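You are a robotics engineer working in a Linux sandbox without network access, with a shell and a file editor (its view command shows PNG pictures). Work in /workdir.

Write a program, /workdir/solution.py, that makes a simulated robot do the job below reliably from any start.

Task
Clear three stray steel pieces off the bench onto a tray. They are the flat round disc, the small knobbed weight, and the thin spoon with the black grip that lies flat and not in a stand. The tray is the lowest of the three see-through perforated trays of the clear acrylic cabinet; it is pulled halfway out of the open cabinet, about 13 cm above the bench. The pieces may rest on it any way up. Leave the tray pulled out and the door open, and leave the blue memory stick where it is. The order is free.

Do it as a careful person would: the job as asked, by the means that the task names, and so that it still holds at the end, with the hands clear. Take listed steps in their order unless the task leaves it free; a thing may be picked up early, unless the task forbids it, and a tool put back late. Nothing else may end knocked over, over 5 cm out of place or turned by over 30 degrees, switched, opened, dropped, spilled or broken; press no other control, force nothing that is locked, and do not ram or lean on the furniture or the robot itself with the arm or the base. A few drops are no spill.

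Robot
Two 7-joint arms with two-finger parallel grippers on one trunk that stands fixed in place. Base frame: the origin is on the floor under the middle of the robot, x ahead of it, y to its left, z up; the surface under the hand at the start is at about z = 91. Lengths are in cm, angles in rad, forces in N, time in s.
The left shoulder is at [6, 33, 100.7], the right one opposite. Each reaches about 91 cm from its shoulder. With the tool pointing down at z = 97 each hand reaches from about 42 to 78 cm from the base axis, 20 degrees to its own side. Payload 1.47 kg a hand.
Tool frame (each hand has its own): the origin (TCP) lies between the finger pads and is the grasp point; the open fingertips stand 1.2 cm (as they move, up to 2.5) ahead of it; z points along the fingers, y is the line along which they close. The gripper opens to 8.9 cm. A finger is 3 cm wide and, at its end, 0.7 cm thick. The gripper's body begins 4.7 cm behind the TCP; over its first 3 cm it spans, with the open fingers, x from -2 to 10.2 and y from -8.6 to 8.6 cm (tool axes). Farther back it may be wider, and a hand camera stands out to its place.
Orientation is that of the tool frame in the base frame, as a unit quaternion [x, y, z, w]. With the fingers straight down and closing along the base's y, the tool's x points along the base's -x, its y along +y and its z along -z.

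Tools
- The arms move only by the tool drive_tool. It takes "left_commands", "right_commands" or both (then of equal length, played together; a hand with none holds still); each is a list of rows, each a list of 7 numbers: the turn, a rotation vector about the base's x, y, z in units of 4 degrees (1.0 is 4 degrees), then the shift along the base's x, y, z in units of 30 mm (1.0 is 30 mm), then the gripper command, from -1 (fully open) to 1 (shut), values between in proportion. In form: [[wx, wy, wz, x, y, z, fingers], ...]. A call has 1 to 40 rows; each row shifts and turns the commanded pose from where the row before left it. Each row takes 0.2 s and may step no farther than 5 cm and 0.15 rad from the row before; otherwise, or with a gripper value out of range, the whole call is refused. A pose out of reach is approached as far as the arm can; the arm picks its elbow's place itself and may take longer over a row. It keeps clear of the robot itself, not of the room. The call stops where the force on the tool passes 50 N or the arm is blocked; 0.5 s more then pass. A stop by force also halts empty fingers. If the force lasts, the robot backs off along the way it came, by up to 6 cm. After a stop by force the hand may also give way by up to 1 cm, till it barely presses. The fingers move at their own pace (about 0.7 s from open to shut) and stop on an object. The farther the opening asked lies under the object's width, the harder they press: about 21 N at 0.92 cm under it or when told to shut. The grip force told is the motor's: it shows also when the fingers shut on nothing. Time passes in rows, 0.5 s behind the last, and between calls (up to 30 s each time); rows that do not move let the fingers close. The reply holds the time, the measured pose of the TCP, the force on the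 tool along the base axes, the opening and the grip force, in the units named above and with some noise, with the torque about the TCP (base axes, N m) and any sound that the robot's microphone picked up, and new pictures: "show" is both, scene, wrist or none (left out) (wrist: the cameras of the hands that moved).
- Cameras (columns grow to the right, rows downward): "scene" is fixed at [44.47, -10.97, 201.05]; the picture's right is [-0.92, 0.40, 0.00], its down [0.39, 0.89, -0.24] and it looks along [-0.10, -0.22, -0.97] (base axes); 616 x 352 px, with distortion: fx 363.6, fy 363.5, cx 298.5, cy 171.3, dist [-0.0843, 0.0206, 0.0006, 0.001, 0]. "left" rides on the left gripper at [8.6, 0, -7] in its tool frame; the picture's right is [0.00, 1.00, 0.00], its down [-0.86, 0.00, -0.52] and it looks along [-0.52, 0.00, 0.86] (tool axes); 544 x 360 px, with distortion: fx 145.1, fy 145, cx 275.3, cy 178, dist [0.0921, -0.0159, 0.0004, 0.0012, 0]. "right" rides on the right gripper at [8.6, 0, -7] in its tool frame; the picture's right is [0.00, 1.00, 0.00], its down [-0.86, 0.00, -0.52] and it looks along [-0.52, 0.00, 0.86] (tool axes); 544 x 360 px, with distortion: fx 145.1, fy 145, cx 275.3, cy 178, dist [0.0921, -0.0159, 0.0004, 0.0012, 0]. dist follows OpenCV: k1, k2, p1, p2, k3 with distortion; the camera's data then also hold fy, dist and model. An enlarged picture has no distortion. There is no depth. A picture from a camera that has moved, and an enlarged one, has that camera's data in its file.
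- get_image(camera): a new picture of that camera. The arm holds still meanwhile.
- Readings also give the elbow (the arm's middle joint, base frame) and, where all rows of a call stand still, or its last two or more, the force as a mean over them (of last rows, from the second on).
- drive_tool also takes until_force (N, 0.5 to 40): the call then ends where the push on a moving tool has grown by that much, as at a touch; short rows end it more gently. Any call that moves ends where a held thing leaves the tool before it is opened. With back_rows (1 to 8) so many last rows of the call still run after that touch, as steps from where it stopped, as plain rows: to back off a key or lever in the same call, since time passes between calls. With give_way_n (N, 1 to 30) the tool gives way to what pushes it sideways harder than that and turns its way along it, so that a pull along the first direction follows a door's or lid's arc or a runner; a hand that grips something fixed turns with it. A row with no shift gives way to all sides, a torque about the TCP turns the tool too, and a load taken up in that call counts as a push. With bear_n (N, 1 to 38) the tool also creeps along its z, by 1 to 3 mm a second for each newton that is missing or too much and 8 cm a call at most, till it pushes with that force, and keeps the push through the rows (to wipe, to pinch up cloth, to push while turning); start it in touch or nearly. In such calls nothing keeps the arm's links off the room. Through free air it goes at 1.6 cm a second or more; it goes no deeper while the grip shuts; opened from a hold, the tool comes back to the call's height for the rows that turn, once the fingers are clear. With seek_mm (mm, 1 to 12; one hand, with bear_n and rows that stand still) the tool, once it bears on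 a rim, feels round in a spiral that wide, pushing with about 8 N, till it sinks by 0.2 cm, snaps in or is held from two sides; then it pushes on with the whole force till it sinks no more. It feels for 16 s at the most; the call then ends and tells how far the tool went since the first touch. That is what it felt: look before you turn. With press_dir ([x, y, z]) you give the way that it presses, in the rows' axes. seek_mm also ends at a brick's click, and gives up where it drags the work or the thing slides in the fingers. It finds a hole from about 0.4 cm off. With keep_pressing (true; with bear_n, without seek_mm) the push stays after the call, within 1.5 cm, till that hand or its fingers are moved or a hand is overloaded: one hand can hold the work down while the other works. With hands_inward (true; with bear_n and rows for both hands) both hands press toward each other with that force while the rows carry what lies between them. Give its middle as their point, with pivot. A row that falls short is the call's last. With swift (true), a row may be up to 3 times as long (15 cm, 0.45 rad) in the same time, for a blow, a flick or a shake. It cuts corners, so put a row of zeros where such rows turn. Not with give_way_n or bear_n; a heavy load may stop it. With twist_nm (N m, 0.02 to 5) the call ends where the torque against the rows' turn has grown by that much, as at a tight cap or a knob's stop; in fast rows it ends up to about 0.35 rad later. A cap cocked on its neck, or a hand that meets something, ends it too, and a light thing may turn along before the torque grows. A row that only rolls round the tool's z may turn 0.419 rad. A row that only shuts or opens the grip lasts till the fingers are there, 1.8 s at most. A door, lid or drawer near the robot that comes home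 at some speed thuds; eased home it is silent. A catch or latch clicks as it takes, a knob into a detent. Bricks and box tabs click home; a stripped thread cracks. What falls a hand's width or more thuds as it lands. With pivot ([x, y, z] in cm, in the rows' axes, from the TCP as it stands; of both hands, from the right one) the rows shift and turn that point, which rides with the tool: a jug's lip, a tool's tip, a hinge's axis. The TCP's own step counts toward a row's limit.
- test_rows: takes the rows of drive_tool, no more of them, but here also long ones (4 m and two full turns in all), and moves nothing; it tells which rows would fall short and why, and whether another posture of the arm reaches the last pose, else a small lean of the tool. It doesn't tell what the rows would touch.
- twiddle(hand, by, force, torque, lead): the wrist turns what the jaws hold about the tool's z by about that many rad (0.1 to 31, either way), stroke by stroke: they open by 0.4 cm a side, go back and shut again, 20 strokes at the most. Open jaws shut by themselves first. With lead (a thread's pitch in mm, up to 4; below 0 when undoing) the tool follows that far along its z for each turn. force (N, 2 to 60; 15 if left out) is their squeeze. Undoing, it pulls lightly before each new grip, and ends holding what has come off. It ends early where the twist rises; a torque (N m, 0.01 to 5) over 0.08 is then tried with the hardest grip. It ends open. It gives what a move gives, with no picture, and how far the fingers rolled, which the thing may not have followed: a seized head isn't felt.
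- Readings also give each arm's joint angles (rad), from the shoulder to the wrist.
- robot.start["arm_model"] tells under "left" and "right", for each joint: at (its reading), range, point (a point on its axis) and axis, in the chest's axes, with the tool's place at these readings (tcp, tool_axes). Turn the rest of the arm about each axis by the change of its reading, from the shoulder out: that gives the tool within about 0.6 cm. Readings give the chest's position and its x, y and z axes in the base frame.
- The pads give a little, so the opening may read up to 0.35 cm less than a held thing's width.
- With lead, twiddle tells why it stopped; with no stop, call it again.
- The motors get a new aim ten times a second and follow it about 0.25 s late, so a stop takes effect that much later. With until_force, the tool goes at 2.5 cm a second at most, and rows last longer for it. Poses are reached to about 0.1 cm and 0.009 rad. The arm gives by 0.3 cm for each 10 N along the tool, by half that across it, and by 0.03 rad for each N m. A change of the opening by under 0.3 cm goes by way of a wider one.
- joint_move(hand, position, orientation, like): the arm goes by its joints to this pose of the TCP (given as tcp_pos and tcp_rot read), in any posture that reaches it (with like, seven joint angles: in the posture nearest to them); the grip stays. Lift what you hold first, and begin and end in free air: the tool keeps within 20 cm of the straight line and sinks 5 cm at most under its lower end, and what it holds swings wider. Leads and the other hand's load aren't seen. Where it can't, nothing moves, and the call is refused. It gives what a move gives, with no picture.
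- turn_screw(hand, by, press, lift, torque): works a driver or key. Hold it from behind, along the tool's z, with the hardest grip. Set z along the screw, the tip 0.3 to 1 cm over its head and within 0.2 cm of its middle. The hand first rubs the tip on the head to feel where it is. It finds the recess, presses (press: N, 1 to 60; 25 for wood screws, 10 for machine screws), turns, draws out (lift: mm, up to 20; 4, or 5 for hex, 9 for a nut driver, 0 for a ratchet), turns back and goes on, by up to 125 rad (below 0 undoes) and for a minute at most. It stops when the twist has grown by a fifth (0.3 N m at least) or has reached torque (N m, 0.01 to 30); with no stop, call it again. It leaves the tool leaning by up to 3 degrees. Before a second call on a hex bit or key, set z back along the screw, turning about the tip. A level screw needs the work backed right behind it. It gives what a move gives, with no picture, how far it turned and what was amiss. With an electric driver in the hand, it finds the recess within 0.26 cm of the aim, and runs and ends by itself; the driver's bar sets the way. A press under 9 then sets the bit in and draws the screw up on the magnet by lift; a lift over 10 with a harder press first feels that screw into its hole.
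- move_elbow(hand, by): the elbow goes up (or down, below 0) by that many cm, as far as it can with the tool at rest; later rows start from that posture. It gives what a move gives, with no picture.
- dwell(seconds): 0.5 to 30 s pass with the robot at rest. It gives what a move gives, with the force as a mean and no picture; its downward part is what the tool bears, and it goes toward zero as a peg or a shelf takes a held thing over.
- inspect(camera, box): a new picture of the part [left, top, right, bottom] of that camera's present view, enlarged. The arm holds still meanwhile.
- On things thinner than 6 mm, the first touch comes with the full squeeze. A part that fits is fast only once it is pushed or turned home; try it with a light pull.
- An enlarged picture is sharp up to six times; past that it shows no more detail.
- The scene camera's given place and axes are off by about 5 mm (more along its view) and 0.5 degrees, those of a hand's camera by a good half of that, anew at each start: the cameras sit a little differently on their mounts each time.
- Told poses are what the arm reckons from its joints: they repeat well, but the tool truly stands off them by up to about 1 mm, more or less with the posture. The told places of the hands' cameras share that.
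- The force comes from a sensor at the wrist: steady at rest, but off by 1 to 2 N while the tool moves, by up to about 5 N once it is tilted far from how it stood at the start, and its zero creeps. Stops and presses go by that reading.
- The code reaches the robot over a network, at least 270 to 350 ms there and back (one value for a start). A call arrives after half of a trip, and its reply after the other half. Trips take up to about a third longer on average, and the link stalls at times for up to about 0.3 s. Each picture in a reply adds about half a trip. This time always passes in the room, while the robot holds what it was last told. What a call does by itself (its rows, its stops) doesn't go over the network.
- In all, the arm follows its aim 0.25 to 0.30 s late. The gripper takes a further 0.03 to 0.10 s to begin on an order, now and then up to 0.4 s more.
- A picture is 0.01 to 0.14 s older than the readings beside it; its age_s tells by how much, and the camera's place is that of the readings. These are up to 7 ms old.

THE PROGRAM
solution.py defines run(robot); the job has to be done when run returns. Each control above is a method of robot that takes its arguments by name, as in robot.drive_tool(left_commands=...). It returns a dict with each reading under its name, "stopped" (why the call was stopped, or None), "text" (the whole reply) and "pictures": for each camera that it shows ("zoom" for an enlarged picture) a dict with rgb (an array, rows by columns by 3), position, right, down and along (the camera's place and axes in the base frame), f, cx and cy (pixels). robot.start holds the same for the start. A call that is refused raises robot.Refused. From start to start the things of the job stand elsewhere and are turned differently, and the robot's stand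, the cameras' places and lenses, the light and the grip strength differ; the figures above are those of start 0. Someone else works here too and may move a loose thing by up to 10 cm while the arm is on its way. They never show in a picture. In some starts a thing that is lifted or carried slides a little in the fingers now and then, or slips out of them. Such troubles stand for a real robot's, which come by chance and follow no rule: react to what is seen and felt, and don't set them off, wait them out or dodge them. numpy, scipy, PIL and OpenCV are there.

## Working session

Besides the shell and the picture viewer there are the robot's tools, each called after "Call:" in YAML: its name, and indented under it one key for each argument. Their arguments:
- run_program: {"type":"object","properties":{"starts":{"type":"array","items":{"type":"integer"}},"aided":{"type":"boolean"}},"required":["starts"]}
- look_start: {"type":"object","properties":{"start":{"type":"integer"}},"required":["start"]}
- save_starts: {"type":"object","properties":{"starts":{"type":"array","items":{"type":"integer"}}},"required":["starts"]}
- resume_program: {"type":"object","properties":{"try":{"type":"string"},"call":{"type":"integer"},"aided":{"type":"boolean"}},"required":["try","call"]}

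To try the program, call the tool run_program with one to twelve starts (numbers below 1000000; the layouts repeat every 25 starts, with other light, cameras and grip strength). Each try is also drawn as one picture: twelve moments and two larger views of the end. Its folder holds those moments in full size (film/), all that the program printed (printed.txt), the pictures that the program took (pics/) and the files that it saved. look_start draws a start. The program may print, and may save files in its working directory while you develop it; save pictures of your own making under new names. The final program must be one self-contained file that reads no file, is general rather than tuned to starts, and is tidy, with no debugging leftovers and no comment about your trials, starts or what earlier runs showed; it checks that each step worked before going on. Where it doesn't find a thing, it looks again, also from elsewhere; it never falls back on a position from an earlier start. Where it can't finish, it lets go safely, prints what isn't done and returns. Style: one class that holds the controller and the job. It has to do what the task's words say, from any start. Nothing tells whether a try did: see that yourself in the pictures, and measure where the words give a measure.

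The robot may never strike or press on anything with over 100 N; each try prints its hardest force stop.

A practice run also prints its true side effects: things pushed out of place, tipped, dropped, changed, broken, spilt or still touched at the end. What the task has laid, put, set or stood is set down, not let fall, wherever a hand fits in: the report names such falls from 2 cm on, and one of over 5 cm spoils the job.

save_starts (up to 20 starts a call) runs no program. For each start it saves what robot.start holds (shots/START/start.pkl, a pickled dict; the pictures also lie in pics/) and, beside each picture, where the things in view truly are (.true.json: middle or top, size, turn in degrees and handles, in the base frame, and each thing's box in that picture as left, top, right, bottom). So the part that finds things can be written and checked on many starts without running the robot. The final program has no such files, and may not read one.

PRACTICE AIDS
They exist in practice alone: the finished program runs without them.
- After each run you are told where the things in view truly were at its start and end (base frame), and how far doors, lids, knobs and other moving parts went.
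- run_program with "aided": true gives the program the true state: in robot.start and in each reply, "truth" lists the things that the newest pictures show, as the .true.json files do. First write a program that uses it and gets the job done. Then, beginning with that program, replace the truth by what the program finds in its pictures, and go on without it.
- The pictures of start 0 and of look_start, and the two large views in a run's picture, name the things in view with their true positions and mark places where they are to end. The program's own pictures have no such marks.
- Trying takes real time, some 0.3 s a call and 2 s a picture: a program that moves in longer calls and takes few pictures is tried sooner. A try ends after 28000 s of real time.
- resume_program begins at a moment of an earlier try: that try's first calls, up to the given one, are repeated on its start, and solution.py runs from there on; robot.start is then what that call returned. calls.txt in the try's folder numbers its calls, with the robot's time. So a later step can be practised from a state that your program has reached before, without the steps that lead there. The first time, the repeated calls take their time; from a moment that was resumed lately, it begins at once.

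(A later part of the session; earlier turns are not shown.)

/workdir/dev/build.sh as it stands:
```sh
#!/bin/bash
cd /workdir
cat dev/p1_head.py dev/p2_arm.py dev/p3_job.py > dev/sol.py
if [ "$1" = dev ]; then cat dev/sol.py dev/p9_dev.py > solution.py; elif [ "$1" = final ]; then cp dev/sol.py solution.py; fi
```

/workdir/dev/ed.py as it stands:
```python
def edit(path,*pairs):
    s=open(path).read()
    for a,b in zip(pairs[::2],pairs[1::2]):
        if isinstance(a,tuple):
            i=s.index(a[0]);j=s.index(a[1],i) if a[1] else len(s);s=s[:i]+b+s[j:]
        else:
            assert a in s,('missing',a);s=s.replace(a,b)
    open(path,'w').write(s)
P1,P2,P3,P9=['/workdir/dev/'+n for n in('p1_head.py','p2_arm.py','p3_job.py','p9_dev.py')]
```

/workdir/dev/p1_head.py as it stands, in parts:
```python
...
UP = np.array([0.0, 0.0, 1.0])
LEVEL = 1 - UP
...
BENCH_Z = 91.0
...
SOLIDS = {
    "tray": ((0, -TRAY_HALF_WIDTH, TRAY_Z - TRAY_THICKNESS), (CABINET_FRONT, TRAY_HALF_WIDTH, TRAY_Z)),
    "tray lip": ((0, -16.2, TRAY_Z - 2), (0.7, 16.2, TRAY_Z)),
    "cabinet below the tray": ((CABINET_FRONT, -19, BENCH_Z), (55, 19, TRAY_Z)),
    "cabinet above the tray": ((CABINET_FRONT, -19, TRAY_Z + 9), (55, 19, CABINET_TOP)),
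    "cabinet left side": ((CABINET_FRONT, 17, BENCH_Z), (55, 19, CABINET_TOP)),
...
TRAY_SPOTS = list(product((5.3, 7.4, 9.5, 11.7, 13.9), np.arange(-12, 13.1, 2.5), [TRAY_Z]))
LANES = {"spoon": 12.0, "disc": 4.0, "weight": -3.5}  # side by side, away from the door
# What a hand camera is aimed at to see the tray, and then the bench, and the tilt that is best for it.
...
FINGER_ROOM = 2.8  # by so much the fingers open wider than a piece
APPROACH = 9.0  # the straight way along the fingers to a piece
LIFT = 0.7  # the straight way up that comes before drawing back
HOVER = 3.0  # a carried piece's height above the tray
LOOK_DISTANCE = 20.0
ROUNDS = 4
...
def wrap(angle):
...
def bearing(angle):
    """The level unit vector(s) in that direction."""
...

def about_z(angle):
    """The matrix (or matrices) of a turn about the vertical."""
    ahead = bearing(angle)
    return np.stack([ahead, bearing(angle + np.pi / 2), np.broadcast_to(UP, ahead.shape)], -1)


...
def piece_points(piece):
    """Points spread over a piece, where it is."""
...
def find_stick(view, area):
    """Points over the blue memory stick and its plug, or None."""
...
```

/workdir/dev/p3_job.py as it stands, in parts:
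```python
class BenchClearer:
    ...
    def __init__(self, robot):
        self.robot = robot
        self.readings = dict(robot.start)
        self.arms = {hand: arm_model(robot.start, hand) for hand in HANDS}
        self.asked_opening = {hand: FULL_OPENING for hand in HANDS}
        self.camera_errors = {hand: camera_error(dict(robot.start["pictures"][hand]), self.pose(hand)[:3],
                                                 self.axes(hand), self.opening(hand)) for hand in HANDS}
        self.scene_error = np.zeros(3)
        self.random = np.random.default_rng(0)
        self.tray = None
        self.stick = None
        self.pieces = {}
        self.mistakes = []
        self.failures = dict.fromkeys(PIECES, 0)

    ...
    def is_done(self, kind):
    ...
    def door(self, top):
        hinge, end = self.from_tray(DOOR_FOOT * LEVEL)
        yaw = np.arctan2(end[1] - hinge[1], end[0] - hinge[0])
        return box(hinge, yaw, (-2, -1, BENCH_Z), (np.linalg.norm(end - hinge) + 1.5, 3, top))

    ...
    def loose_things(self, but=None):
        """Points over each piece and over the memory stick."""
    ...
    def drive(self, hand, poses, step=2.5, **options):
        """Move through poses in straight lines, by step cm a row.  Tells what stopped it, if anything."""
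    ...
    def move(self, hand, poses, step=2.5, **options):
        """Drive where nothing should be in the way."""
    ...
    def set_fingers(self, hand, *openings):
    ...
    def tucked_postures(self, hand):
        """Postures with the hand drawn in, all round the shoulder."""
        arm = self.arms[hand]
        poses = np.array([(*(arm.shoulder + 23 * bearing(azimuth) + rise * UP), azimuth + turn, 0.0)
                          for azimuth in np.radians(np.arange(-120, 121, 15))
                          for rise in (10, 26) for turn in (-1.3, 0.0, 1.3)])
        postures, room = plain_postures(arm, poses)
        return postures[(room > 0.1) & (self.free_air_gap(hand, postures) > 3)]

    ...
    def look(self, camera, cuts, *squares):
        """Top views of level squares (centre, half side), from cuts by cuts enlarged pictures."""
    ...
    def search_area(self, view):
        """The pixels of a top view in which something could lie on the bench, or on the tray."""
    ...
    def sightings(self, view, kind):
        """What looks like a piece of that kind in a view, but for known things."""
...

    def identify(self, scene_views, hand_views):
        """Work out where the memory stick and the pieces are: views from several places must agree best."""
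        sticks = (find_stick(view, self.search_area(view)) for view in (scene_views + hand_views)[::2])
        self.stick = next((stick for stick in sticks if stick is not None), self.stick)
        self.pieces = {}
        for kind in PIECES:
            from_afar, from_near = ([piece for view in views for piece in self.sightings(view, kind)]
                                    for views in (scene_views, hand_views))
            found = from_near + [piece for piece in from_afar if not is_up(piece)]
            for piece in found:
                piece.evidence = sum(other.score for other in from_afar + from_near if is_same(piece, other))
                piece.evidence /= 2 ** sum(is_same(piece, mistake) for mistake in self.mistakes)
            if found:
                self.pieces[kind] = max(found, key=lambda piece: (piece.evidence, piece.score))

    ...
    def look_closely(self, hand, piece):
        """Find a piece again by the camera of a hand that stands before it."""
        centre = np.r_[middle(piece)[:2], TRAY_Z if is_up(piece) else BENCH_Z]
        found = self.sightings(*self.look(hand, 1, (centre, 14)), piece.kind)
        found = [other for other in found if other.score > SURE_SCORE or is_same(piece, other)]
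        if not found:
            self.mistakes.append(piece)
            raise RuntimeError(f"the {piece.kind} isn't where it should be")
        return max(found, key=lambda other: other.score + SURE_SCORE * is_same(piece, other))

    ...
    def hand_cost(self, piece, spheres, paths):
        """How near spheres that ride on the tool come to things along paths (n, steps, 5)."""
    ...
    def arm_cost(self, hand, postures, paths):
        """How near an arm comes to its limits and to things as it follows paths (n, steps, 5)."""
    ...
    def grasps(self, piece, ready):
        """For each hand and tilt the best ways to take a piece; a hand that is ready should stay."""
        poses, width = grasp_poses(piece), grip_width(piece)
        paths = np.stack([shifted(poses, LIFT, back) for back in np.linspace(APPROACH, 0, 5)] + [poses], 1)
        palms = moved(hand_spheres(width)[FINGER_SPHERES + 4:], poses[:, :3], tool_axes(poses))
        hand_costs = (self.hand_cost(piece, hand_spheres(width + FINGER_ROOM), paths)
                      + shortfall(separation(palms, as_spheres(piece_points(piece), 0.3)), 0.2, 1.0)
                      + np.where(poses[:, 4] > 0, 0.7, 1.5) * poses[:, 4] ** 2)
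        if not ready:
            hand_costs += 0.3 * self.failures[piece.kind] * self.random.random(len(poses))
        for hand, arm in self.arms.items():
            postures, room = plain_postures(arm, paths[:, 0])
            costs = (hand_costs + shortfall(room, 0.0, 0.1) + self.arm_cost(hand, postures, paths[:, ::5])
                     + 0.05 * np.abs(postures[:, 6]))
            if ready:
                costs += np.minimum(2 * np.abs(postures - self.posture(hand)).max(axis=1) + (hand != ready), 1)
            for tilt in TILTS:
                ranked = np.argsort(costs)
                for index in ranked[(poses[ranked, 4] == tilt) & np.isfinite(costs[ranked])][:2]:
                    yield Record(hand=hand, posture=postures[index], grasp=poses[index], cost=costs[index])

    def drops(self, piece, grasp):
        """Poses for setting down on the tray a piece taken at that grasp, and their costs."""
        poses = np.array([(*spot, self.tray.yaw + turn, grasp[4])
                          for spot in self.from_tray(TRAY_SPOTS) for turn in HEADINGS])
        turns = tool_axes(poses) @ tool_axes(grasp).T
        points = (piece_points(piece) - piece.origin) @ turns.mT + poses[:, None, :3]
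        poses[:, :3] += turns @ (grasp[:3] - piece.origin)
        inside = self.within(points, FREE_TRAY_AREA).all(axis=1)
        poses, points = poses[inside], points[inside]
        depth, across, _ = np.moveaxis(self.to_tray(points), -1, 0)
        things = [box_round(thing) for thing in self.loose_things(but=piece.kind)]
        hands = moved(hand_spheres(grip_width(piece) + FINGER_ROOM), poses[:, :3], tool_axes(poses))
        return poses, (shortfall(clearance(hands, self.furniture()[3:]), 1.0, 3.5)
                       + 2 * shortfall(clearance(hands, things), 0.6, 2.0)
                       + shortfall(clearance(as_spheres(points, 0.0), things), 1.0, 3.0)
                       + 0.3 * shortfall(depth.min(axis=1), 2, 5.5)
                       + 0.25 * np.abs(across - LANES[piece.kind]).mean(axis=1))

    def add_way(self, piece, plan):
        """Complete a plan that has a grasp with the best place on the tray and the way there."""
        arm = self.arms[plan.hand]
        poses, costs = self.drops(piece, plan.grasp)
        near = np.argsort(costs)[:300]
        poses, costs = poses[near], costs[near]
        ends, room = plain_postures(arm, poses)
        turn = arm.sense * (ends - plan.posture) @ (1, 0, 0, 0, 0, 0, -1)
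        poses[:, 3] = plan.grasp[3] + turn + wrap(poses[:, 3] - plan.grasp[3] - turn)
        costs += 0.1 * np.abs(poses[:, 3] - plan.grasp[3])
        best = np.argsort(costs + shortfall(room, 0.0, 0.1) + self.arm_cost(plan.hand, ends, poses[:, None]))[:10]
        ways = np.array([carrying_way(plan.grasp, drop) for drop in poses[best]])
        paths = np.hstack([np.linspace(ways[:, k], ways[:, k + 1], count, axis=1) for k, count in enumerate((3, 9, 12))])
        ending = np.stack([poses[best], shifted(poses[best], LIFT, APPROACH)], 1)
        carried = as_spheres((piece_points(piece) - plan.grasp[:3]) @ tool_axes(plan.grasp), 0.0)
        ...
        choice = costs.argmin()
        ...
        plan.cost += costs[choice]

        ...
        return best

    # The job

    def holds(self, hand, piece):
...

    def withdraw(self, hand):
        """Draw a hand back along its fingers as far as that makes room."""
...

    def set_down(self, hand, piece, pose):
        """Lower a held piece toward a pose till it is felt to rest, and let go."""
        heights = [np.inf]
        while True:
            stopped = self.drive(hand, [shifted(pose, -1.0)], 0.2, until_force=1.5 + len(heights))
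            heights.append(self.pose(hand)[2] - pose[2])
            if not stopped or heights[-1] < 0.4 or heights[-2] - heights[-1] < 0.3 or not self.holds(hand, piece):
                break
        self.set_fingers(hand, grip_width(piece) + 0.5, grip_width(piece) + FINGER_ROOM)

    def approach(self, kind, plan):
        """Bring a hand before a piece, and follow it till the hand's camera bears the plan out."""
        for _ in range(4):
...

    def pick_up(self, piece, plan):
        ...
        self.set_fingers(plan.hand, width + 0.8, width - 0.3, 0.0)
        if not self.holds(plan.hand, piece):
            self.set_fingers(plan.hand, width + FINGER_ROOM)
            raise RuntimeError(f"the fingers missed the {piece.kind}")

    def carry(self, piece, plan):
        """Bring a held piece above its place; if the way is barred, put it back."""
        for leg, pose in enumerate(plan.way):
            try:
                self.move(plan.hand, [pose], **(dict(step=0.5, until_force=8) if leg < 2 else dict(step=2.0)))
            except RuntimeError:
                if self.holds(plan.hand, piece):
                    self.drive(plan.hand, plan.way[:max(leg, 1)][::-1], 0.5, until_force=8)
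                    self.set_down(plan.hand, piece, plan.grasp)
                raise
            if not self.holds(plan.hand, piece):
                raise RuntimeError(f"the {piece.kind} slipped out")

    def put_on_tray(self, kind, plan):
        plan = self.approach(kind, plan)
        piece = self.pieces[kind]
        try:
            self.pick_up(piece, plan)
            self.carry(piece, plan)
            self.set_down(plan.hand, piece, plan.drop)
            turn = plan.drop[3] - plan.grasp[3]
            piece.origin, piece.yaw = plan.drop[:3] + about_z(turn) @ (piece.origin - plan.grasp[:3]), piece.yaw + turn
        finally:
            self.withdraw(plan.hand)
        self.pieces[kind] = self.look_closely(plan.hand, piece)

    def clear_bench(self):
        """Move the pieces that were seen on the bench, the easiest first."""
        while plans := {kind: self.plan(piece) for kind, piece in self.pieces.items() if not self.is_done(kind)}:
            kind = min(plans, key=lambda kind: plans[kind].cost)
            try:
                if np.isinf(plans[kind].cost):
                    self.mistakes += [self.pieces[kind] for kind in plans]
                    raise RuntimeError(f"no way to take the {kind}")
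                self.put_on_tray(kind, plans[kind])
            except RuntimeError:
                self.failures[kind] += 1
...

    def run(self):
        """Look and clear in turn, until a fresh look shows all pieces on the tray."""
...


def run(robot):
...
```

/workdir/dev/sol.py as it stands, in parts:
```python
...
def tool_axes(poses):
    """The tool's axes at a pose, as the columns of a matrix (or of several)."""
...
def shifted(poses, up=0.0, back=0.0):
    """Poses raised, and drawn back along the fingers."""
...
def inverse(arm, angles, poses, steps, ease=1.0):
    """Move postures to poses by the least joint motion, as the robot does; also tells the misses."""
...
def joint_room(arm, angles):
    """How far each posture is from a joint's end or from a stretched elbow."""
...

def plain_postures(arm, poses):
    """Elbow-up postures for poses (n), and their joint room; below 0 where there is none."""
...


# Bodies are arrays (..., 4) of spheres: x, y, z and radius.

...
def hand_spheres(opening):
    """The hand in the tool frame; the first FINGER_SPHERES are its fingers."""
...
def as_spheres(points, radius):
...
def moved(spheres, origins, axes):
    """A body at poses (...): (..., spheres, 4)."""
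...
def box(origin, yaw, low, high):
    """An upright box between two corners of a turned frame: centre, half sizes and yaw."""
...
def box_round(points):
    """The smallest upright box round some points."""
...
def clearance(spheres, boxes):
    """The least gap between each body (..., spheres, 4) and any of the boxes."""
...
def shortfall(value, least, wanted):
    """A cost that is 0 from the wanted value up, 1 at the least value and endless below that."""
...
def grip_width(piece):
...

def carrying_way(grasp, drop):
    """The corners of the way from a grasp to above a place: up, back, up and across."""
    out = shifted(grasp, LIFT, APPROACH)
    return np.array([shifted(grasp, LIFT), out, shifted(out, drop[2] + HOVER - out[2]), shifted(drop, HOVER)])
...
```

```bash
cd /workdir/dev && cat > /tmp/ed1.py <<'E'
import sys;sys.path.insert(0,'/workdir/dev')
from ed import *
edit(P2,('def plain_postures','# Bodies are'),'''def plain_postures(arm, poses, twist=0.0):
    """Elbow-up postures for poses (n), with the upper arm twisted so, and their joint room (below 0: none)."""
    fingers = tool_axes(poses)[..., 2]
    aim = azimuth(poses[:, :3] - 25 * fingers - arm.shoulder)
    lean = np.arcsin(np.sum(fingers * bearing(aim), axis=1))
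    seeds = np.column_stack(np.broadcast_arrays(aim - twist, -0.3, twist, 1.6, 0.0, 1.8 - lean, aim - poses[:, 3]))
    seeds[:, ::2] *= arm.sense
    angles, miss = inverse(arm, seeds, poses, 18, ease=(1, 1, 0.03, 1, 1, 1, 1))
    angles = wrap(angles)
    return angles, np.where(miss < 0.05, joint_room(arm, angles), -1.0)


''',('\n\ndef carrying_way',None),'')
edit(P1,'def about_z(angle):','''def azimuth(vectors):
    return np.arctan2(vectors[..., 1], vectors[..., 0])


def about_z(angle):''')
edit(P3,'''        yaw = np.arctan2(end[1] - hinge[1], end[0] - hinge[0])
        return box(hinge, yaw, ''','''        return box(hinge, azimuth(end - hinge), ''',
'''23 * bearing(azimuth) + rise * UP), azimuth + turn, 0.0)
                          for azimuth in''','''23 * bearing(aim) + rise * UP), aim + turn, 0.0)
                          for aim in''',
'''            postures, room = plain_postures(arm, paths[:, 0])
            costs = (hand_costs''','''            # The upper arm twists as the arm swings over to the tray, so it starts twisted the other way.
            swing = azimuth(piece.origin - arm.shoulder) - azimuth(self.tray.origin - arm.shoulder)
            postures, room = plain_postures(arm, paths[:, 0], 0.7 * swing)
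            costs = (hand_costs''',
('    def add_way','    # The job'),'''    def carrying_ways(self, piece, load, grasp, drops):
        """The corners (n, 5, 5) of the ways to above places: up, back, on till something is near, up and across."""
        out = shifted(grasp, LIFT, APPROACH)
        overhead = shifted(drops, HOVER)
        low = np.linspace(out, shifted(drops, out[2] - drops[:, 2]), 16, axis=1)
        solids = [box_round(points) for points in self.loose_things(but=piece.kind)]
        solids.append(box(self.tray.origin, self.tray.yaw, SOLIDS["tray"][0] * LEVEL, SOLIDS["tray"][1]))
        free = clearance(moved(load, low[:, 1:, :3], tool_axes(low[:, 1:])), solids) > 3
        rises = low[np.arange(len(low)), np.cumprod(free, axis=1).sum(axis=1)]
        corners = shifted(grasp, LIFT), out, rises, shifted(rises, overhead[:, 2] - out[2]), overhead
        return np.stack(np.broadcast_arrays(*corners), 1)

    def add_way(self, piece, plan):
        """Complete a plan that has a grasp with the best place on the tray and the way there."""
        arm = self.arms[plan.hand]
        poses, costs = self.drops(piece, plan.grasp)
        near = np.argsort(costs)[:400]
        poses, costs = poses[near], costs[near]
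        ends, room = plain_postures(arm, poses)
        turn = arm.sense * (ends - plan.posture) @ (1, 0, 1, 0, 0, 0, -1)
        poses[:, 3] = plan.grasp[3] + turn + wrap(poses[:, 3] - plan.grasp[3] - turn)
        endings = np.stack([poses, shifted(poses, LIFT, APPROACH)], 1)
        costs += 0.1 * np.abs(poses[:, 3] - plan.grasp[3]) + shortfall(room, 0.0, 0.1)
        costs += self.arm_cost(plan.hand, ends, endings)
        if np.isinf(costs).all():
            return np.inf
        ranked = np.argsort(costs)
        best = ranked[np.sort(np.unique(poses[ranked, 3].round(2), return_index=True)[1])[:8]]
        carried = as_spheres((piece_points(piece) - plan.grasp[:3]) @ tool_axes(plan.grasp), 0.0)
        load = np.vstack([hand_spheres(grip_width(piece)), carried])
        ways = self.carrying_ways(piece, load, plan.grasp, poses[best])
        paths = np.hstack([np.linspace(ways[:, k], ways[:, k + 1], n, axis=1) for k, n in enumerate((3, 10, 6, 8))])
        costs = costs[best] + 0.5 * self.hand_cost(piece, load, paths)
        costs += self.arm_cost(plan.hand, np.tile(plan.posture, (len(best), 1)), np.hstack([paths, endings[best]]))
        choice = costs.argmin()
        plan.way, plan.drop, plan.last_posture = ways[choice], poses[best[choice]], ends[best[choice]]
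        return costs[choice]

    def plan(self, piece, ready=None):
        """The best way to bring a piece onto the tray; its cost is endless if there is none."""
        best = Record(cost=np.inf, grasp_cost=np.inf)
        for plan in sorted(self.grasps(piece, ready), key=lambda plan: plan.grasp_cost):
            if plan.grasp_cost < min(best.cost - 0.5, best.grasp_cost + 0.3 * best.cost):
                plan.cost = plan.grasp_cost + self.add_way(piece, plan)
                best = min(best, plan, key=lambda plan: plan.cost)
        return best

''','grasp=poses[index], cost=costs[index])','grasp=poses[index], grasp_cost=costs[index])',
'+ 0.25 * np.abs(across','+ 0.2 * np.abs(across')
edit(P3,'''        costs += self.arm_cost(plan.hand, ends, endings)
''','''        costs += 0.5 * self.arm_cost(plan.hand, ends, endings)
''','''        costs += self.arm_cost(plan.hand, np.tile(''','''        costs += 0.7 * self.arm_cost(plan.hand, np.tile(''')
E
python3 /tmp/ed1.py && ./build.sh && export OMP_NUM_THREADS=1 OPENBLAS_NUM_THREADS=1 && (python3 plan1.py 0 3 17 1 2 4 5 6 7 8 9 10 > /tmp/o1 & python3 plan1.py 21 24 11 12 13 14 15 16 18 19 20 22 23 > /tmp/o2; wait; cat /tmp/o1 /tmp/o2 | sed 's/  */ /g')
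```

```text
0 | d r 1.7 h63>14 t30 [7.4 3. ] | s r 2.9 h-85>-180 t0 [ 7.4 13. ] | w r 2.2 h-176>165 t-45 [ 9.5 -4.5] 27.9s
3 | w r 0.5 h108>135 t-15 [ 5.3 -4.5] | d r 0.7 h63>45 t15 [5.3 5.5] | s r 1.5 h-85>-15 t55 [13.9 10.5] 9.0s
17 | w r 3.5 h-10>-14 t55 [ 5.3 -4.5] | d r 4.0 h19>0 t45 [5.3 5.5] | s r 5.7 h-85>-14 t55 [13.9 10.5] 42.3s
1 | d l 0.9 h-26>-30 t30 [5.3 5.5] | w l 1.3 h-56>-45 t63 [ 7.4 -4.5] | s l 1.5 h-84>-15 t55 [13.9 10.5] 12.9s
2 | d l 0.8 h-26>-30 t30 [7.4 3. ] | s l 1.5 h-84>0 t55 [13.9 10.5] | w l 1.3 h4>0 t63 [11.7 -4.5] 15.2s
4 | d l 0.9 h-11>-29 t30 [5.3 5.5] | w l 1.0 h-40>-29 t55 [ 9.5 -4.5] | s l 1.5 h-84>-15 t55 [13.9 10.5] 14.6s
5 | w l 0.8 h18>-15 t45 [ 7.4 -4.5] | d l 0.9 h-11>-15 t45 [9.5 5.5] | s l 3.5 h-84>0 t63 [13.9 13. ] 20.2s
6 | d l 0.9 h18>-15 t45 [7.4 3. ] | s l 1.5 h-84>-15 t55 [13.9 10.5] | w l 1.7 h4>0 t75 [ 9.5 -4.5] 10.0s
7 | w l 0.7 h-40>-29 t45 [ 7.4 -4.5] | d l 0.8 h4>0 t45 [9.5 5.5] | s l 3.5 h-84>0 t63 [13.9 13. ] 18.7s
8 | d l 0.8 h34>-14 t30 [7.4 5.5] | w l 0.8 h-71>-45 t45 [ 7.4 -4.5] | s l 1.5 h-84>-15 t55 [13.9 10.5] 26.5s
9 | w l 0.6 h-86>-45 t30 [ 7.4 -4.5] | d l 1.0 h78>119 t-30 [7.4 3. ] | s l 1.5 h-84>-15 t55 [13.9 10.5] 19.3s
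10 | w l 0.7 h-146>-75 t30 [ 5.3 -4.5] | d l 0.9 h-56>-45 t45 [9.5 3. ] | s l 1.5 h-84>-14 t55 [13.9 10.5] 19.8s
21 | d r 4.3 h-10>14 t45 [7.4 3. ] | w r 5.1 h-10>-14 t75 [ 5.3 -4.5] | s r 5.6 h95>0 t15 [ 5.3 13. ] 17.3s
24 | w r 2.0 h-176>165 t-15 [ 5.3 -4.5] | d r 2.2 h4>15 t30 [7.4 5.5] | s r 3.3 h-85>-14 t55 [13.9 10.5] 21.0s
11 | w r 0.6 h34>-29 t30 [ 5.3 -4.5] | d l 1.2 h-101>-74 t55 [7.4 3. ] | s l 1.5 h-84>0 t55 [13.9 10.5] 17.8s
12 | w r 0.9 h49>-29 t45 [ 5.3 -4.5] | d l 0.9 h-40>-29 t30 [5.3 5.5] | s l 1.5 h-84>-15 t55 [13.9 10.5] 20.4s
13 | w r 0.9 h34>-15 t30 [ 5.3 -2. ] | d l 1.1 h-26>-29 t55 [9.5 5.5] | s l 3.5 h-84>0 t63 [13.9 13. ] 22.8s
14 | d l 0.8 h-26>-30 t45 [9.5 3. ] | s l 1.6 h-84>0 t55 [13.9 10.5] | w l 1.1 h4>-14 t55 [ 5.3 -4.5] 12.5s
15 | d l 0.9 h-26>-30 t45 [7.4 5.5] | w l 1.1 h-71>-59 t55 [ 5.3 -2. ] | s l 1.8 h-85>-15 t55 [13.9 10.5] 10.4s
16 | w l 0.7 h-40>-29 t45 [ 7.4 -4.5] | d l 0.8 h-11>-15 t45 [9.5 5.5] | s l 3.5 h-84>0 t63 [13.9 13. ] 19.6s
18 | d l 0.8 h-115>-45 t30 [7.4 3. ] | w l 0.8 h94>104 t-30 [ 5.3 -4.5] | s l 1.5 h-84>-15 t55 [13.9 10.5] 19.1s
19 | w l 0.8 h-26>-29 t45 [ 5.3 -4.5] | d l 0.9 h-11>0 t45 [7.4 5.5] | s l 1.6 h-84>0 t55 [13.9 10.5] 21.2s
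20 | w l 0.9 h-11>-29 t45 [ 5.3 -4.5] | d l 1.0 h-56>-45 t45 [7.4 3. ] | s l 1.5 h-84>-14 t55 [13.9 10.5] 23.0s
22 | w l 0.8 h-26>-30 t45 [ 5.3 -4.5] | d l 1.0 h-40>-45 t45 [7.4 3. ] | s l 1.5 h-84>-15 t55 [13.9 10.5] 23.6s
23 | w r 0.8 h63>-15 t30 [ 5.3 -2. ] | d l 1.1 h-40>-29 t55 [9.5 5.5] | s l 3.6 h-84>0 t63 [13.9 13. ] 27.9s
```

```bash
cd /workdir/dev && cat > /tmp/ed1.py <<'E'
import sys;sys.path.insert(0,'/workdir/dev')
from ed import *
edit(P1,'"disc": 4.0, "weight": -3.5}','"disc": 3.0, "weight": -4.0}','LOOK_DISTANCE','EASY_COST = 3.5  # a plan this good is taken without weighing the other pieces\nLOOK_DISTANCE')
edit(P3,('    def set_down','    def approach'),'''    def set_down(self, hand, piece, pose):
        """Lower a held piece toward a pose till it is felt to rest, and let go.  An early touch is tried harder."""
        for force in (2.5, 5, 9):
            touched = self.drive(hand, [shifted(pose, -1.0)], 0.2, until_force=force)
            self.check_hold(hand, piece)
            if not touched:
                raise RuntimeError(f"nothing bears the {piece.kind}")
            if self.pose(hand)[2] < pose[2] + 0.4:
                break
        self.set_fingers(hand, grip_width(piece) + 0.5, grip_width(piece) + FINGER_ROOM)

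''',
'''    def withdraw(self, hand):''','''    def check_hold(self, hand, piece):
        if not self.holds(hand, piece):
            raise RuntimeError(f"the {piece.kind} isn't in the fingers")

    def withdraw(self, hand):''',
('        if not self.holds(plan.hand, piece):\n            self.set_fingers(plan.hand, width + FINGER_ROOM)','    def run(self)'),'''        if not self.holds(plan.hand, piece):
            self.set_fingers(plan.hand, width + FINGER_ROOM)
            raise RuntimeError(f"the fingers missed the {piece.kind}")

    def deliver(self, piece, plan):
        """Carry a held piece over and set it down; if that fails, put it back where it was."""
        begun = []
        try:
            for pose in plan.way:
                begun.append(pose)
                self.move(plan.hand, [pose], **(dict(step=2.0) if len(begun) > 2 else dict(step=0.5, until_force=8)))
                self.check_hold(plan.hand, piece)
            begun.append(plan.drop)
            self.set_down(plan.hand, piece, plan.drop)
        except RuntimeError:
            if self.holds(plan.hand, piece):
                self.drive(plan.hand, begun[-2::-1] + begun[:1], 0.5, until_force=8)
                self.set_down(plan.hand, piece, plan.grasp)
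            raise
        turn = plan.drop[3] - plan.grasp[3]
        piece.origin, piece.yaw = plan.drop[:3] + about_z(turn) @ (piece.origin - plan.grasp[:3]), piece.yaw + turn

    def put_on_tray(self, kind, plan):
        plan = self.approach(kind, plan)
        piece = self.pieces[kind]
        try:
            self.pick_up(piece, plan)
            self.deliver(piece, plan)
        finally:
            self.withdraw(plan.hand)
        self.pieces[kind] = self.look_closely(plan.hand, piece)

    def clear_bench(self):
        """Move the pieces that were seen on the bench; awkward ones wait till the others are out of the way."""
        while waiting := [kind for kind in self.pieces if not self.is_done(kind)]:
            options = []
            for kind in waiting:
                plan = self.plan(self.pieces[kind])
                options.append((plan.cost + self.failures[kind], kind, plan))
                if options[-1][0] < EASY_COST:
                    break
            cost, kind, plan = min(options)
            try:
                if np.isinf(cost):
                    self.mistakes += [self.pieces[kind] for kind in waiting]
                    raise RuntimeError(f"no way to take the {' or the '.join(waiting)}")
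                self.put_on_tray(kind, plan)
            except RuntimeError:
                self.failures[kind] += 1
                raise

''',
('    def identify','        self.pieces = {}\n        for kind'),'''    def note_stick(self, views):
        sticks = (find_stick(view, self.search_area(view)) for view in views if view["level"] == BENCH_Z)
        self.stick = next((stick for stick in sticks if stick is not None), self.stick)

    def identify(self, scene_views, hand_views):
        """Work out where the memory stick and the pieces are: where views from several places agree best."""
        self.note_stick(scene_views + hand_views)
''',
'''        found = self.sightings(*self.look(hand, 1, (centre, 14)), piece.kind)
        found = [other for other in found if other''','''        views = self.look(hand, 1, (centre, 14))
        self.note_stick(views)
        found = [other for other in self.sightings(*views, piece.kind) if other''')
E
python3 /tmp/ed1.py && ./build.sh dev && python3 -c "import sol"
```

```text
(no output)
```

Call:
run_program:
  starts: [21,17,1,2,3,10,13,18]
  aided: true

```text
start 21: the program ran to its end; ended at 269 s after 125 calls; force stops 0; side effects: none; picture: runs/012_start21/film.png
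truly, at the start (base frame, cm): powder spoon middle [38.9, -36.1, 92.4], turned 46.0 degrees; lower acrylic shelf top [55.8, -60.6, 104.2], turned -139.0 degrees; steel sample disc middle [79.3, -27.2, 91.4], turned 175.0 degrees; steel check weight middle [56.4, -42.3, 93.0], turned 137.0 degrees; acrylic cabinet door middle [25.9, -59.7, 116.3], turned to 100.0 degrees (shut 0.0, open 100.0)
truly, at the end (base frame, cm): powder spoon middle [61.0, -47.2, 105.6], turned -72.0 degrees; lower acrylic shelf top [55.8, -60.6, 104.2], turned -139.0 degrees; steel sample disc middle [49.7, -49.5, 104.6], turned -174.0 degrees; steel check weight middle [45.6, -56.1, 106.2], turned 120.0 degrees; acrylic cabinet door middle [25.9, -59.7, 116.3], turned to 100.0 degrees (shut 0.0, open 100.0); lower acrylic tray middle [55.2, -60.0, 103.9], slid to 17.0 (shut 0.0, open 17.0)
truly, parts that move: acrylic cabinet door turns from 0 (shut) to 100 (open) degrees: 100 at the start, 100 to 100 on the way, 100 at the end; lower acrylic tray slides from 0 (shut) to 170 (open) mm: 170 at the start, 170 to 170 on the way, 170 at the end; middle acrylic tray slides from 0 (shut) to 170 (open) mm: 0 at the start, 0 to 0 on the way, 0 at the end; top acrylic tray slides from 0 (shut) to 170 (open) mm: 0 at the start, 0 to 0 on the way, 0 at the end; balance power key slides from 0 (shut) to 2 (open) mm: -0 at the start, -0 to -0 on the way, -0 at the end; balance tare key slides from 0 (shut) to 2 (open) mm: -0 at the start, -0 to -0 on the way, -0 at the end; balance calibrate key slides from 0 (shut) to 2 (open) mm: -0 at the start, -0 to -0 on the way, -0 at the end; balance print key slides from 0 (shut) to 2 (open) mm: -0 at the start, -0 to -0 on the way, -0 at the end
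All three pieces are on the tray.

start 17: the program ran to its end; ended at 362 s after 159 calls; force stops 0; side effects: none; picture: runs/012_start17/film.png
truly, at the start (base frame, cm): powder spoon middle [38.9, -36.1, 92.4], turned 46.0 degrees; lower acrylic shelf top [55.8, -60.6, 104.2], turned -139.0 degrees; steel sample disc middle [71.6, 2.4, 91.4], turned 136.0 degrees; steel check weight middle [60.0, -3.9, 93.0], turned -130.0 degrees; acrylic cabinet door middle [25.9, -59.7, 116.3], turned to 100.0 degrees (shut 0.0, open 100.0)
truly, at the end (base frame, cm): powder spoon middle [59.4, -46.7, 105.6], turned 131.0 degrees; lower acrylic shelf top [55.8, -60.6, 104.2], turned -139.0 degrees; steel sample disc middle [53.9, -46.3, 104.6], turned 90.0 degrees; steel check weight middle [44.5, -54.5, 106.2], turned -133.0 degrees; acrylic cabinet door middle [25.9, -59.7, 116.3], turned to 100.0 degrees (shut 0.0, open 100.0); lower acrylic tray middle [55.2, -60.0, 103.9], slid to 17.0 (shut 0.0, open 17.0)
truly, parts that move: acrylic cabinet door turns from 0 (shut) to 100 (open) degrees: 100 at the start, 100 to 100 on the way, 100 at the end; lower acrylic tray slides from 0 (shut) to 170 (open) mm: 170 at the start, 170 to 170 on the way, 170 at the end; middle acrylic tray slides from 0 (shut) to 170 (open) mm: 0 at the start, 0 to 0 on the way, 0 at the end; top acrylic tray slides from 0 (shut) to 170 (open) mm: 0 at the start, 0 to 0 on the way, 0 at the end; balance power key slides from 0 (shut) to 2 (open) mm: -0 at the start, -0 to -0 on the way, -0 at the end; balance tare key slides from 0 (shut) to 2 (open) mm: -0 at the start, -0 to -0 on the way, -0 at the end; balance front door slides from 0 (shut) to 160 (open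) mm: 0 at the start, 0 to 0 on the way, 0 at the end; balance calibrate key slides from 0 (shut) to 2 (open) mm: -0 at the start, -0 to -0 on the way, -0 at the end
Looking again: the fingers missed the disc
All three pieces are on the tray.

start 1: the program ran to its end; ended at 221 s after 112 calls; force stops 0; side effects: none; picture: runs/012_start1/film.png
truly, at the start (base frame, cm): powder spoon middle [58.0, 2.0, 92.4], turned 91.0 degrees; lower acrylic shelf top [87.2, -3.4, 104.2], turned -94.0 degrees; steel sample disc middle [49.9, 16.6, 91.4], turned 96.0 degrees; steel check weight middle [68.4, 0.9, 93.0], turned -132.0 degrees; acrylic cabinet door middle [65.5, -23.9, 116.3], turned to 100.0 degrees (shut 0.0, open 100.0)
truly, at the end (base frame, cm): powder spoon middle [79.9, 7.5, 105.6], turned -173.0 degrees; lower acrylic shelf top [87.2, -3.4, 104.2], turned -94.0 degrees; steel sample disc middle [77.8, -2.2, 104.6], turned 76.0 degrees; steel check weight middle [81.4, -7.4, 106.2], turned -151.0 degrees; acrylic cabinet door middle [65.5, -23.9, 116.3], turned to 100.0 degrees (shut 0.0, open 100.0)
truly, parts that move: acrylic cabinet door turns from 0 (shut) to 100 (open) degrees: 100 at the start, 100 to 100 on the way, 100 at the end; lower acrylic tray slides from 0 (shut) to 170 (open) mm: 170 at the start, 170 to 170 on the way, 170 at the end; middle acrylic tray slides from 0 (shut) to 170 (open) mm: 0 at the start, 0 to 0 on the way, 0 at the end; top acrylic tray slides from 0 (shut) to 170 (open) mm: 0 at the start, 0 to 0 on the way, 0 at the end
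All three pieces are on the tray.

start 2: the program ran to its end; ended at 280 s after 168 calls; force stops 0; side effects: none; picture: runs/012_start2/film.png
truly, at the start (base frame, cm): powder spoon middle [53.0, -3.0, 92.4], turned 91.0 degrees; lower acrylic shelf top [82.2, -8.4, 104.2], turned -94.0 degrees; steel sample disc middle [50.7, 10.0, 91.4], turned 53.0 degrees; steel check weight middle [66.4, 2.9, 93.0], turned 102.0 degrees; acrylic cabinet door middle [60.5, -28.9, 116.3], turned to 100.0 degrees (shut 0.0, open 100.0)
truly, at the end (base frame, cm): powder spoon middle [74.8, 2.8, 105.6], turned -173.0 degrees; lower acrylic shelf top [82.2, -8.4, 104.2], turned -94.0 degrees; steel sample disc middle [51.6, 13.7, 91.4], turned 54.0 degrees; steel check weight middle [66.4, 2.9, 93.0], turned 102.0 degrees
truly, parts that move: acrylic cabinet door turns from 0 (shut) to 100 (open) degrees: 100 at the start, 100 to 100 on the way, 100 at the end; lower acrylic tray slides from 0 (shut) to 170 (open) mm: 170 at the start, 170 to 170 on the way, 170 at the end; top acrylic tray slides from 0 (shut) to 170 (open) mm: 0 at the start, 0 to 0 on the way, 0 at the end; middle acrylic tray slides from 0 (shut) to 170 (open) mm: 0 at the start, 0 to 0 on the way, 0 at the end; balance power key slides from 0 (shut) to 2 (open) mm: -0 at the start, -0 to -0 on the way, -0 at the end; balance front door slides from 0 (shut) to 160 (open) mm: 0 at the start, 0 to 0 on the way, 0 at the end; balance tare key slides from 0 (shut) to 2 (open) mm: -0 at the start, -0 to -0 on the way, -0 at the end; balance calibrate key slides from 0 (shut) to 2 (open) mm: -0 at the start, -0 to -0 on the way, -0 at the end
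Looking again: the hand camera doesn't see the tray where it seemed to be
Looking again: the fingers missed the disc
Looking again: the hand camera doesn't see the tray where it seemed to be
Looking again: the disc isn't where it should be
Not done: not seen on the tray: disc, weight.

start 3: the program ran to its end; ended at 280 s after 134 calls; force stops 0; side effects: none; picture: runs/012_start3/film.png
truly, at the start (base frame, cm): powder spoon middle [35.3, -46.7, 92.4], turned 46.0 degrees; lower acrylic shelf top [52.2, -71.2, 104.2], turned -139.0 degrees; steel sample disc middle [73.3, -23.9, 91.4], turned -179.0 degrees; steel check weight middle [62.2, -47.1, 93.0], turned 1.0 degrees; acrylic cabinet door middle [22.3, -70.3, 116.3], turned to 100.0 degrees (shut 0.0, open 100.0); lower acrylic tray middle [51.7, -70.6, 103.9], slid to 17.0 (shut 0.0, open 17.0)
truly, at the end (base frame, cm): powder spoon middle [58.8, -59.2, 105.6], turned -72.0 degrees; lower acrylic shelf top [52.2, -71.2, 104.2], turned -139.0 degrees; steel sample disc middle [46.6, -60.3, 104.6], turned 132.0 degrees; steel check weight middle [42.2, -66.7, 106.2], turned -1.0 degrees
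truly, parts that move: acrylic cabinet door turns from 0 (shut) to 100 (open) degrees: 100 at the start, 100 to 100 on the way, 100 at the end; lower acrylic tray slides from 0 (shut) to 170 (open) mm: 170 at the start, 170 to 170 on the way, 170 at the end; top acrylic tray slides from 0 (shut) to 170 (open) mm: 0 at the start, 0 to 0 on the way, 0 at the end; middle acrylic tray slides from 0 (shut) to 170 (open) mm: 0 at the start, 0 to 0 on the way, 0 at the end; balance power key slides from 0 (shut) to 2 (open) mm: -0 at the start, -0 to -0 on the way, -0 at the end; balance tare key slides from 0 (shut) to 2 (open) mm: -0 at the start, -0 to -0 on the way, -0 at the end; balance calibrate key slides from 0 (shut) to 2 (open) mm: -0 at the start, -0 to -0 on the way, -0 at the end; balance print key slides from 0 (shut) to 2 (open) mm: -0 at the start, -0 to -0 on the way, -0 at the end
Looking again: stopped in row 20 (right hand): the force on the tool changed by as much as was asked; the commanded pose now lies on the row's line, as far along as the tool got
All three pieces are on the tray.

start 10: the program ran to its end; ended at 307 s after 136 calls; force stops 0; side effects: none; picture: runs/012_start10/film.png
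truly, at the start (base frame, cm): powder spoon middle [33.0, -18.0, 92.4], turned 91.0 degrees; lower acrylic shelf top [62.2, -23.4, 104.2], turned -94.0 degrees; steel sample disc middle [51.5, 0.0, 91.4], turned 112.0 degrees; steel check weight middle [22.8, 16.5, 93.0], turned -128.0 degrees; acrylic cabinet door middle [40.5, -43.9, 116.3], turned to 100.0 degrees (shut 0.0, open 100.0); blue memory stick middle [48.0, 7.8, 91.5], turned -90.0 degrees
truly, at the end (base frame, cm): powder spoon middle [55.0, -10.9, 105.6], turned 176.0 degrees; lower acrylic shelf top [62.2, -23.4, 104.2], turned -94.0 degrees; steel sample disc middle [52.7, -19.8, 104.6], turned 154.0 degrees; steel check weight middle [50.2, -27.0, 106.2], turned -27.0 degrees; balance front door middle [54.2, 57.0, 109.9], slid to 0.0 (shut 0.0, open 16.0); acrylic cabinet door middle [40.5, -43.9, 116.3], turned to 100.0 degrees (shut 0.0, open 100.0); glass funnel middle [63.7, 57.8, 118.2], turned -90.0 degrees; black funnel holder middle [63.7, 57.8, 122.7], turned -90.0 degrees; balance power key middle [57.7, 39.5, 95.9], slid to -0.0 (shut 0.0, open 0.2)
truly, parts that move: acrylic cabinet door turns from 0 (shut) to 100 (open) degrees: 100 at the start, 100 to 100 on the way, 100 at the end; balance front door slides from 0 (shut) to 160 (open) mm: 0 at the start, 0 to 0 on the way, 0 at the end; balance power key slides from 0 (shut) to 2 (open) mm: -0 at the start, -0 to -0 on the way, -0 at the end; balance tare key slides from 0 (shut) to 2 (open) mm: -0 at the start, -0 to -0 on the way, -0 at the end; lower acrylic tray slides from 0 (shut) to 170 (open) mm: 170 at the start, 170 to 170 on the way, 170 at the end; top acrylic tray slides from 0 (shut) to 170 (open) mm: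 0 at the start, 0 to 0 on the way, 0 at the end; middle acrylic tray slides from 0 (shut) to 170 (open) mm: 0 at the start, 0 to 0 on the way, 0 at the end; balance calibrate key slides from 0 (shut) to 2 (open) mm: -0 at the start, -0 to -0 on the way, -0 at the end
Looking again: no free way for the right arm
Looking again: the right arm took another posture
All three pieces are on the tray.

start 13: the program ran to its end; ended at 353 s after 171 calls; force stops 0; side effects: none; picture: runs/012_start13/film.png
truly, at the start (base frame, cm): powder spoon middle [58.0, -8.0, 92.4], turned 91.0 degrees; lower acrylic shelf top [87.2, -13.4, 104.2], turned -94.0 degrees; steel sample disc middle [59.2, 21.8, 91.4], turned -88.0 degrees; steel check weight middle [49.5, -2.5, 93.0], turned 146.0 degrees; acrylic cabinet door middle [65.5, -33.9, 116.3], turned to 100.0 degrees (shut 0.0, open 100.0)
truly, at the end (base frame, cm): powder spoon middle [80.0, -1.4, 105.6], turned 176.0 degrees; lower acrylic shelf top [87.2, -13.4, 104.2], turned -94.0 degrees; steel sample disc middle [76.2, -9.9, 104.6], turned -110.0 degrees; steel check weight middle [75.2, -17.2, 106.2], turned 98.0 degrees; acrylic cabinet door middle [65.5, -33.9, 116.3], turned to 100.0 degrees (shut 0.0, open 100.0)
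truly, parts that move: acrylic cabinet door turns from 0 (shut) to 100 (open) degrees: 100 at the start, 100 to 100 on the way, 100 at the end; lower acrylic tray slides from 0 (shut) to 170 (open) mm: 170 at the start, 169.9 to 170 on the way, 169.9 at the end; middle acrylic tray slides from 0 (shut) to 170 (open) mm: 0 at the start, 0 to 0 on the way, 0 at the end; top acrylic tray slides from 0 (shut) to 170 (open) mm: 0 at the start, 0 to 0 on the way, 0 at the end; balance power key slides from 0 (shut) to 2 (open) mm: -0 at the start, -0 to -0 on the way, -0 at the end; balance tare key slides from 0 (shut) to 2 (open) mm: -0 at the start, -0 to -0 on the way, -0 at the end; balance calibrate key slides from 0 (shut) to 2 (open) mm: -0 at the start, -0 to -0 on the way, -0 at the end; balance print key slides from 0 (shut) to 2 (open) mm: -0 at the start, -0 to -0 on the way, -0 at the end
Looking again: stopped in row 3 (left hand): the held thing left the tool; the commanded pose is now the measured one
Looking again: stopped in row 10 (left hand): the held thing left the tool; the commanded pose is now the measured one
All three pieces are on the tray.

start 18: the program ran to its end; ended at 498 s after 222 calls; force stops 0; side effects: sample disc was dropped, not set down; steel sample disc was let fall 12 cm into its place; picture: runs/012_start18/film.png
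truly, at the start (base frame, cm): powder spoon middle [38.0, -13.0, 92.4], turned 91.0 degrees; lower acrylic shelf top [67.2, -18.4, 104.2], turned -94.0 degrees; steel sample disc middle [29.0, 22.2, 91.4], turned -176.0 degrees; steel check weight middle [60.8, 3.4, 93.0], turned 83.0 degrees; acrylic cabinet door middle [45.5, -38.9, 116.3], turned to 100.0 degrees (shut 0.0, open 100.0); lower acrylic tray middle [66.4, -18.4, 103.9], slid to 17.0 (shut 0.0, open 17.0); blue memory stick middle [53.0, 12.8, 91.5], turned -90.0 degrees
truly, at the end (base frame, cm): powder spoon middle [62.3, -12.8, 105.6], turned -173.0 degrees; lower acrylic shelf top [67.2, -18.4, 104.2], turned -94.0 degrees; steel sample disc middle [56.5, -6.0, 91.4], turned 162.0 degrees; steel check weight middle [57.2, -22.7, 106.2], turned 95.0 degrees; balance front door middle [59.2, 62.0, 109.9], slid to 0.0 (shut 0.0, open 16.0); acrylic cabinet door middle [45.5, -38.9, 116.3], turned to 100.0 degrees (shut 0.0, open 100.0)
truly, parts that move: acrylic cabinet door turns from 0 (shut) to 100 (open) degrees: 100 at the start, 100 to 100 on the way, 100 at the end; lower acrylic tray slides from 0 (shut) to 170 (open) mm: 170 at the start, 170 to 170 on the way, 170 at the end; top acrylic tray slides from 0 (shut) to 170 (open) mm: 0 at the start, 0 to 0 on the way, 0 at the end; middle acrylic tray slides from 0 (shut) to 170 (open) mm: 0 at the start, 0 to 0 on the way, 0 at the end; balance front door slides from 0 (shut) to 160 (open) mm: 0 at the start, 0 to 0 on the way, 0 at the end; balance power key slides from 0 (shut) to 2 (open) mm: -0 at the start, -0 to -0 on the way, -0 at the end; balance tare key slides from 0 (shut) to 2 (open) mm: -0 at the start, -0 to -0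 on the way, -0 at the end; balance calibrate key slides from 0 (shut) to 2 (open) mm: -0 at the start, -0 to -0 on the way, -0 at the end
Looking again: the fingers missed the disc
Looking again: stopped in row 5 (left hand): the held thing left the tool; the commanded pose is now the measured one
Looking again: no way to take the disc
Looking again: no way to take the disc
Not done: not seen on the tray: disc.
```

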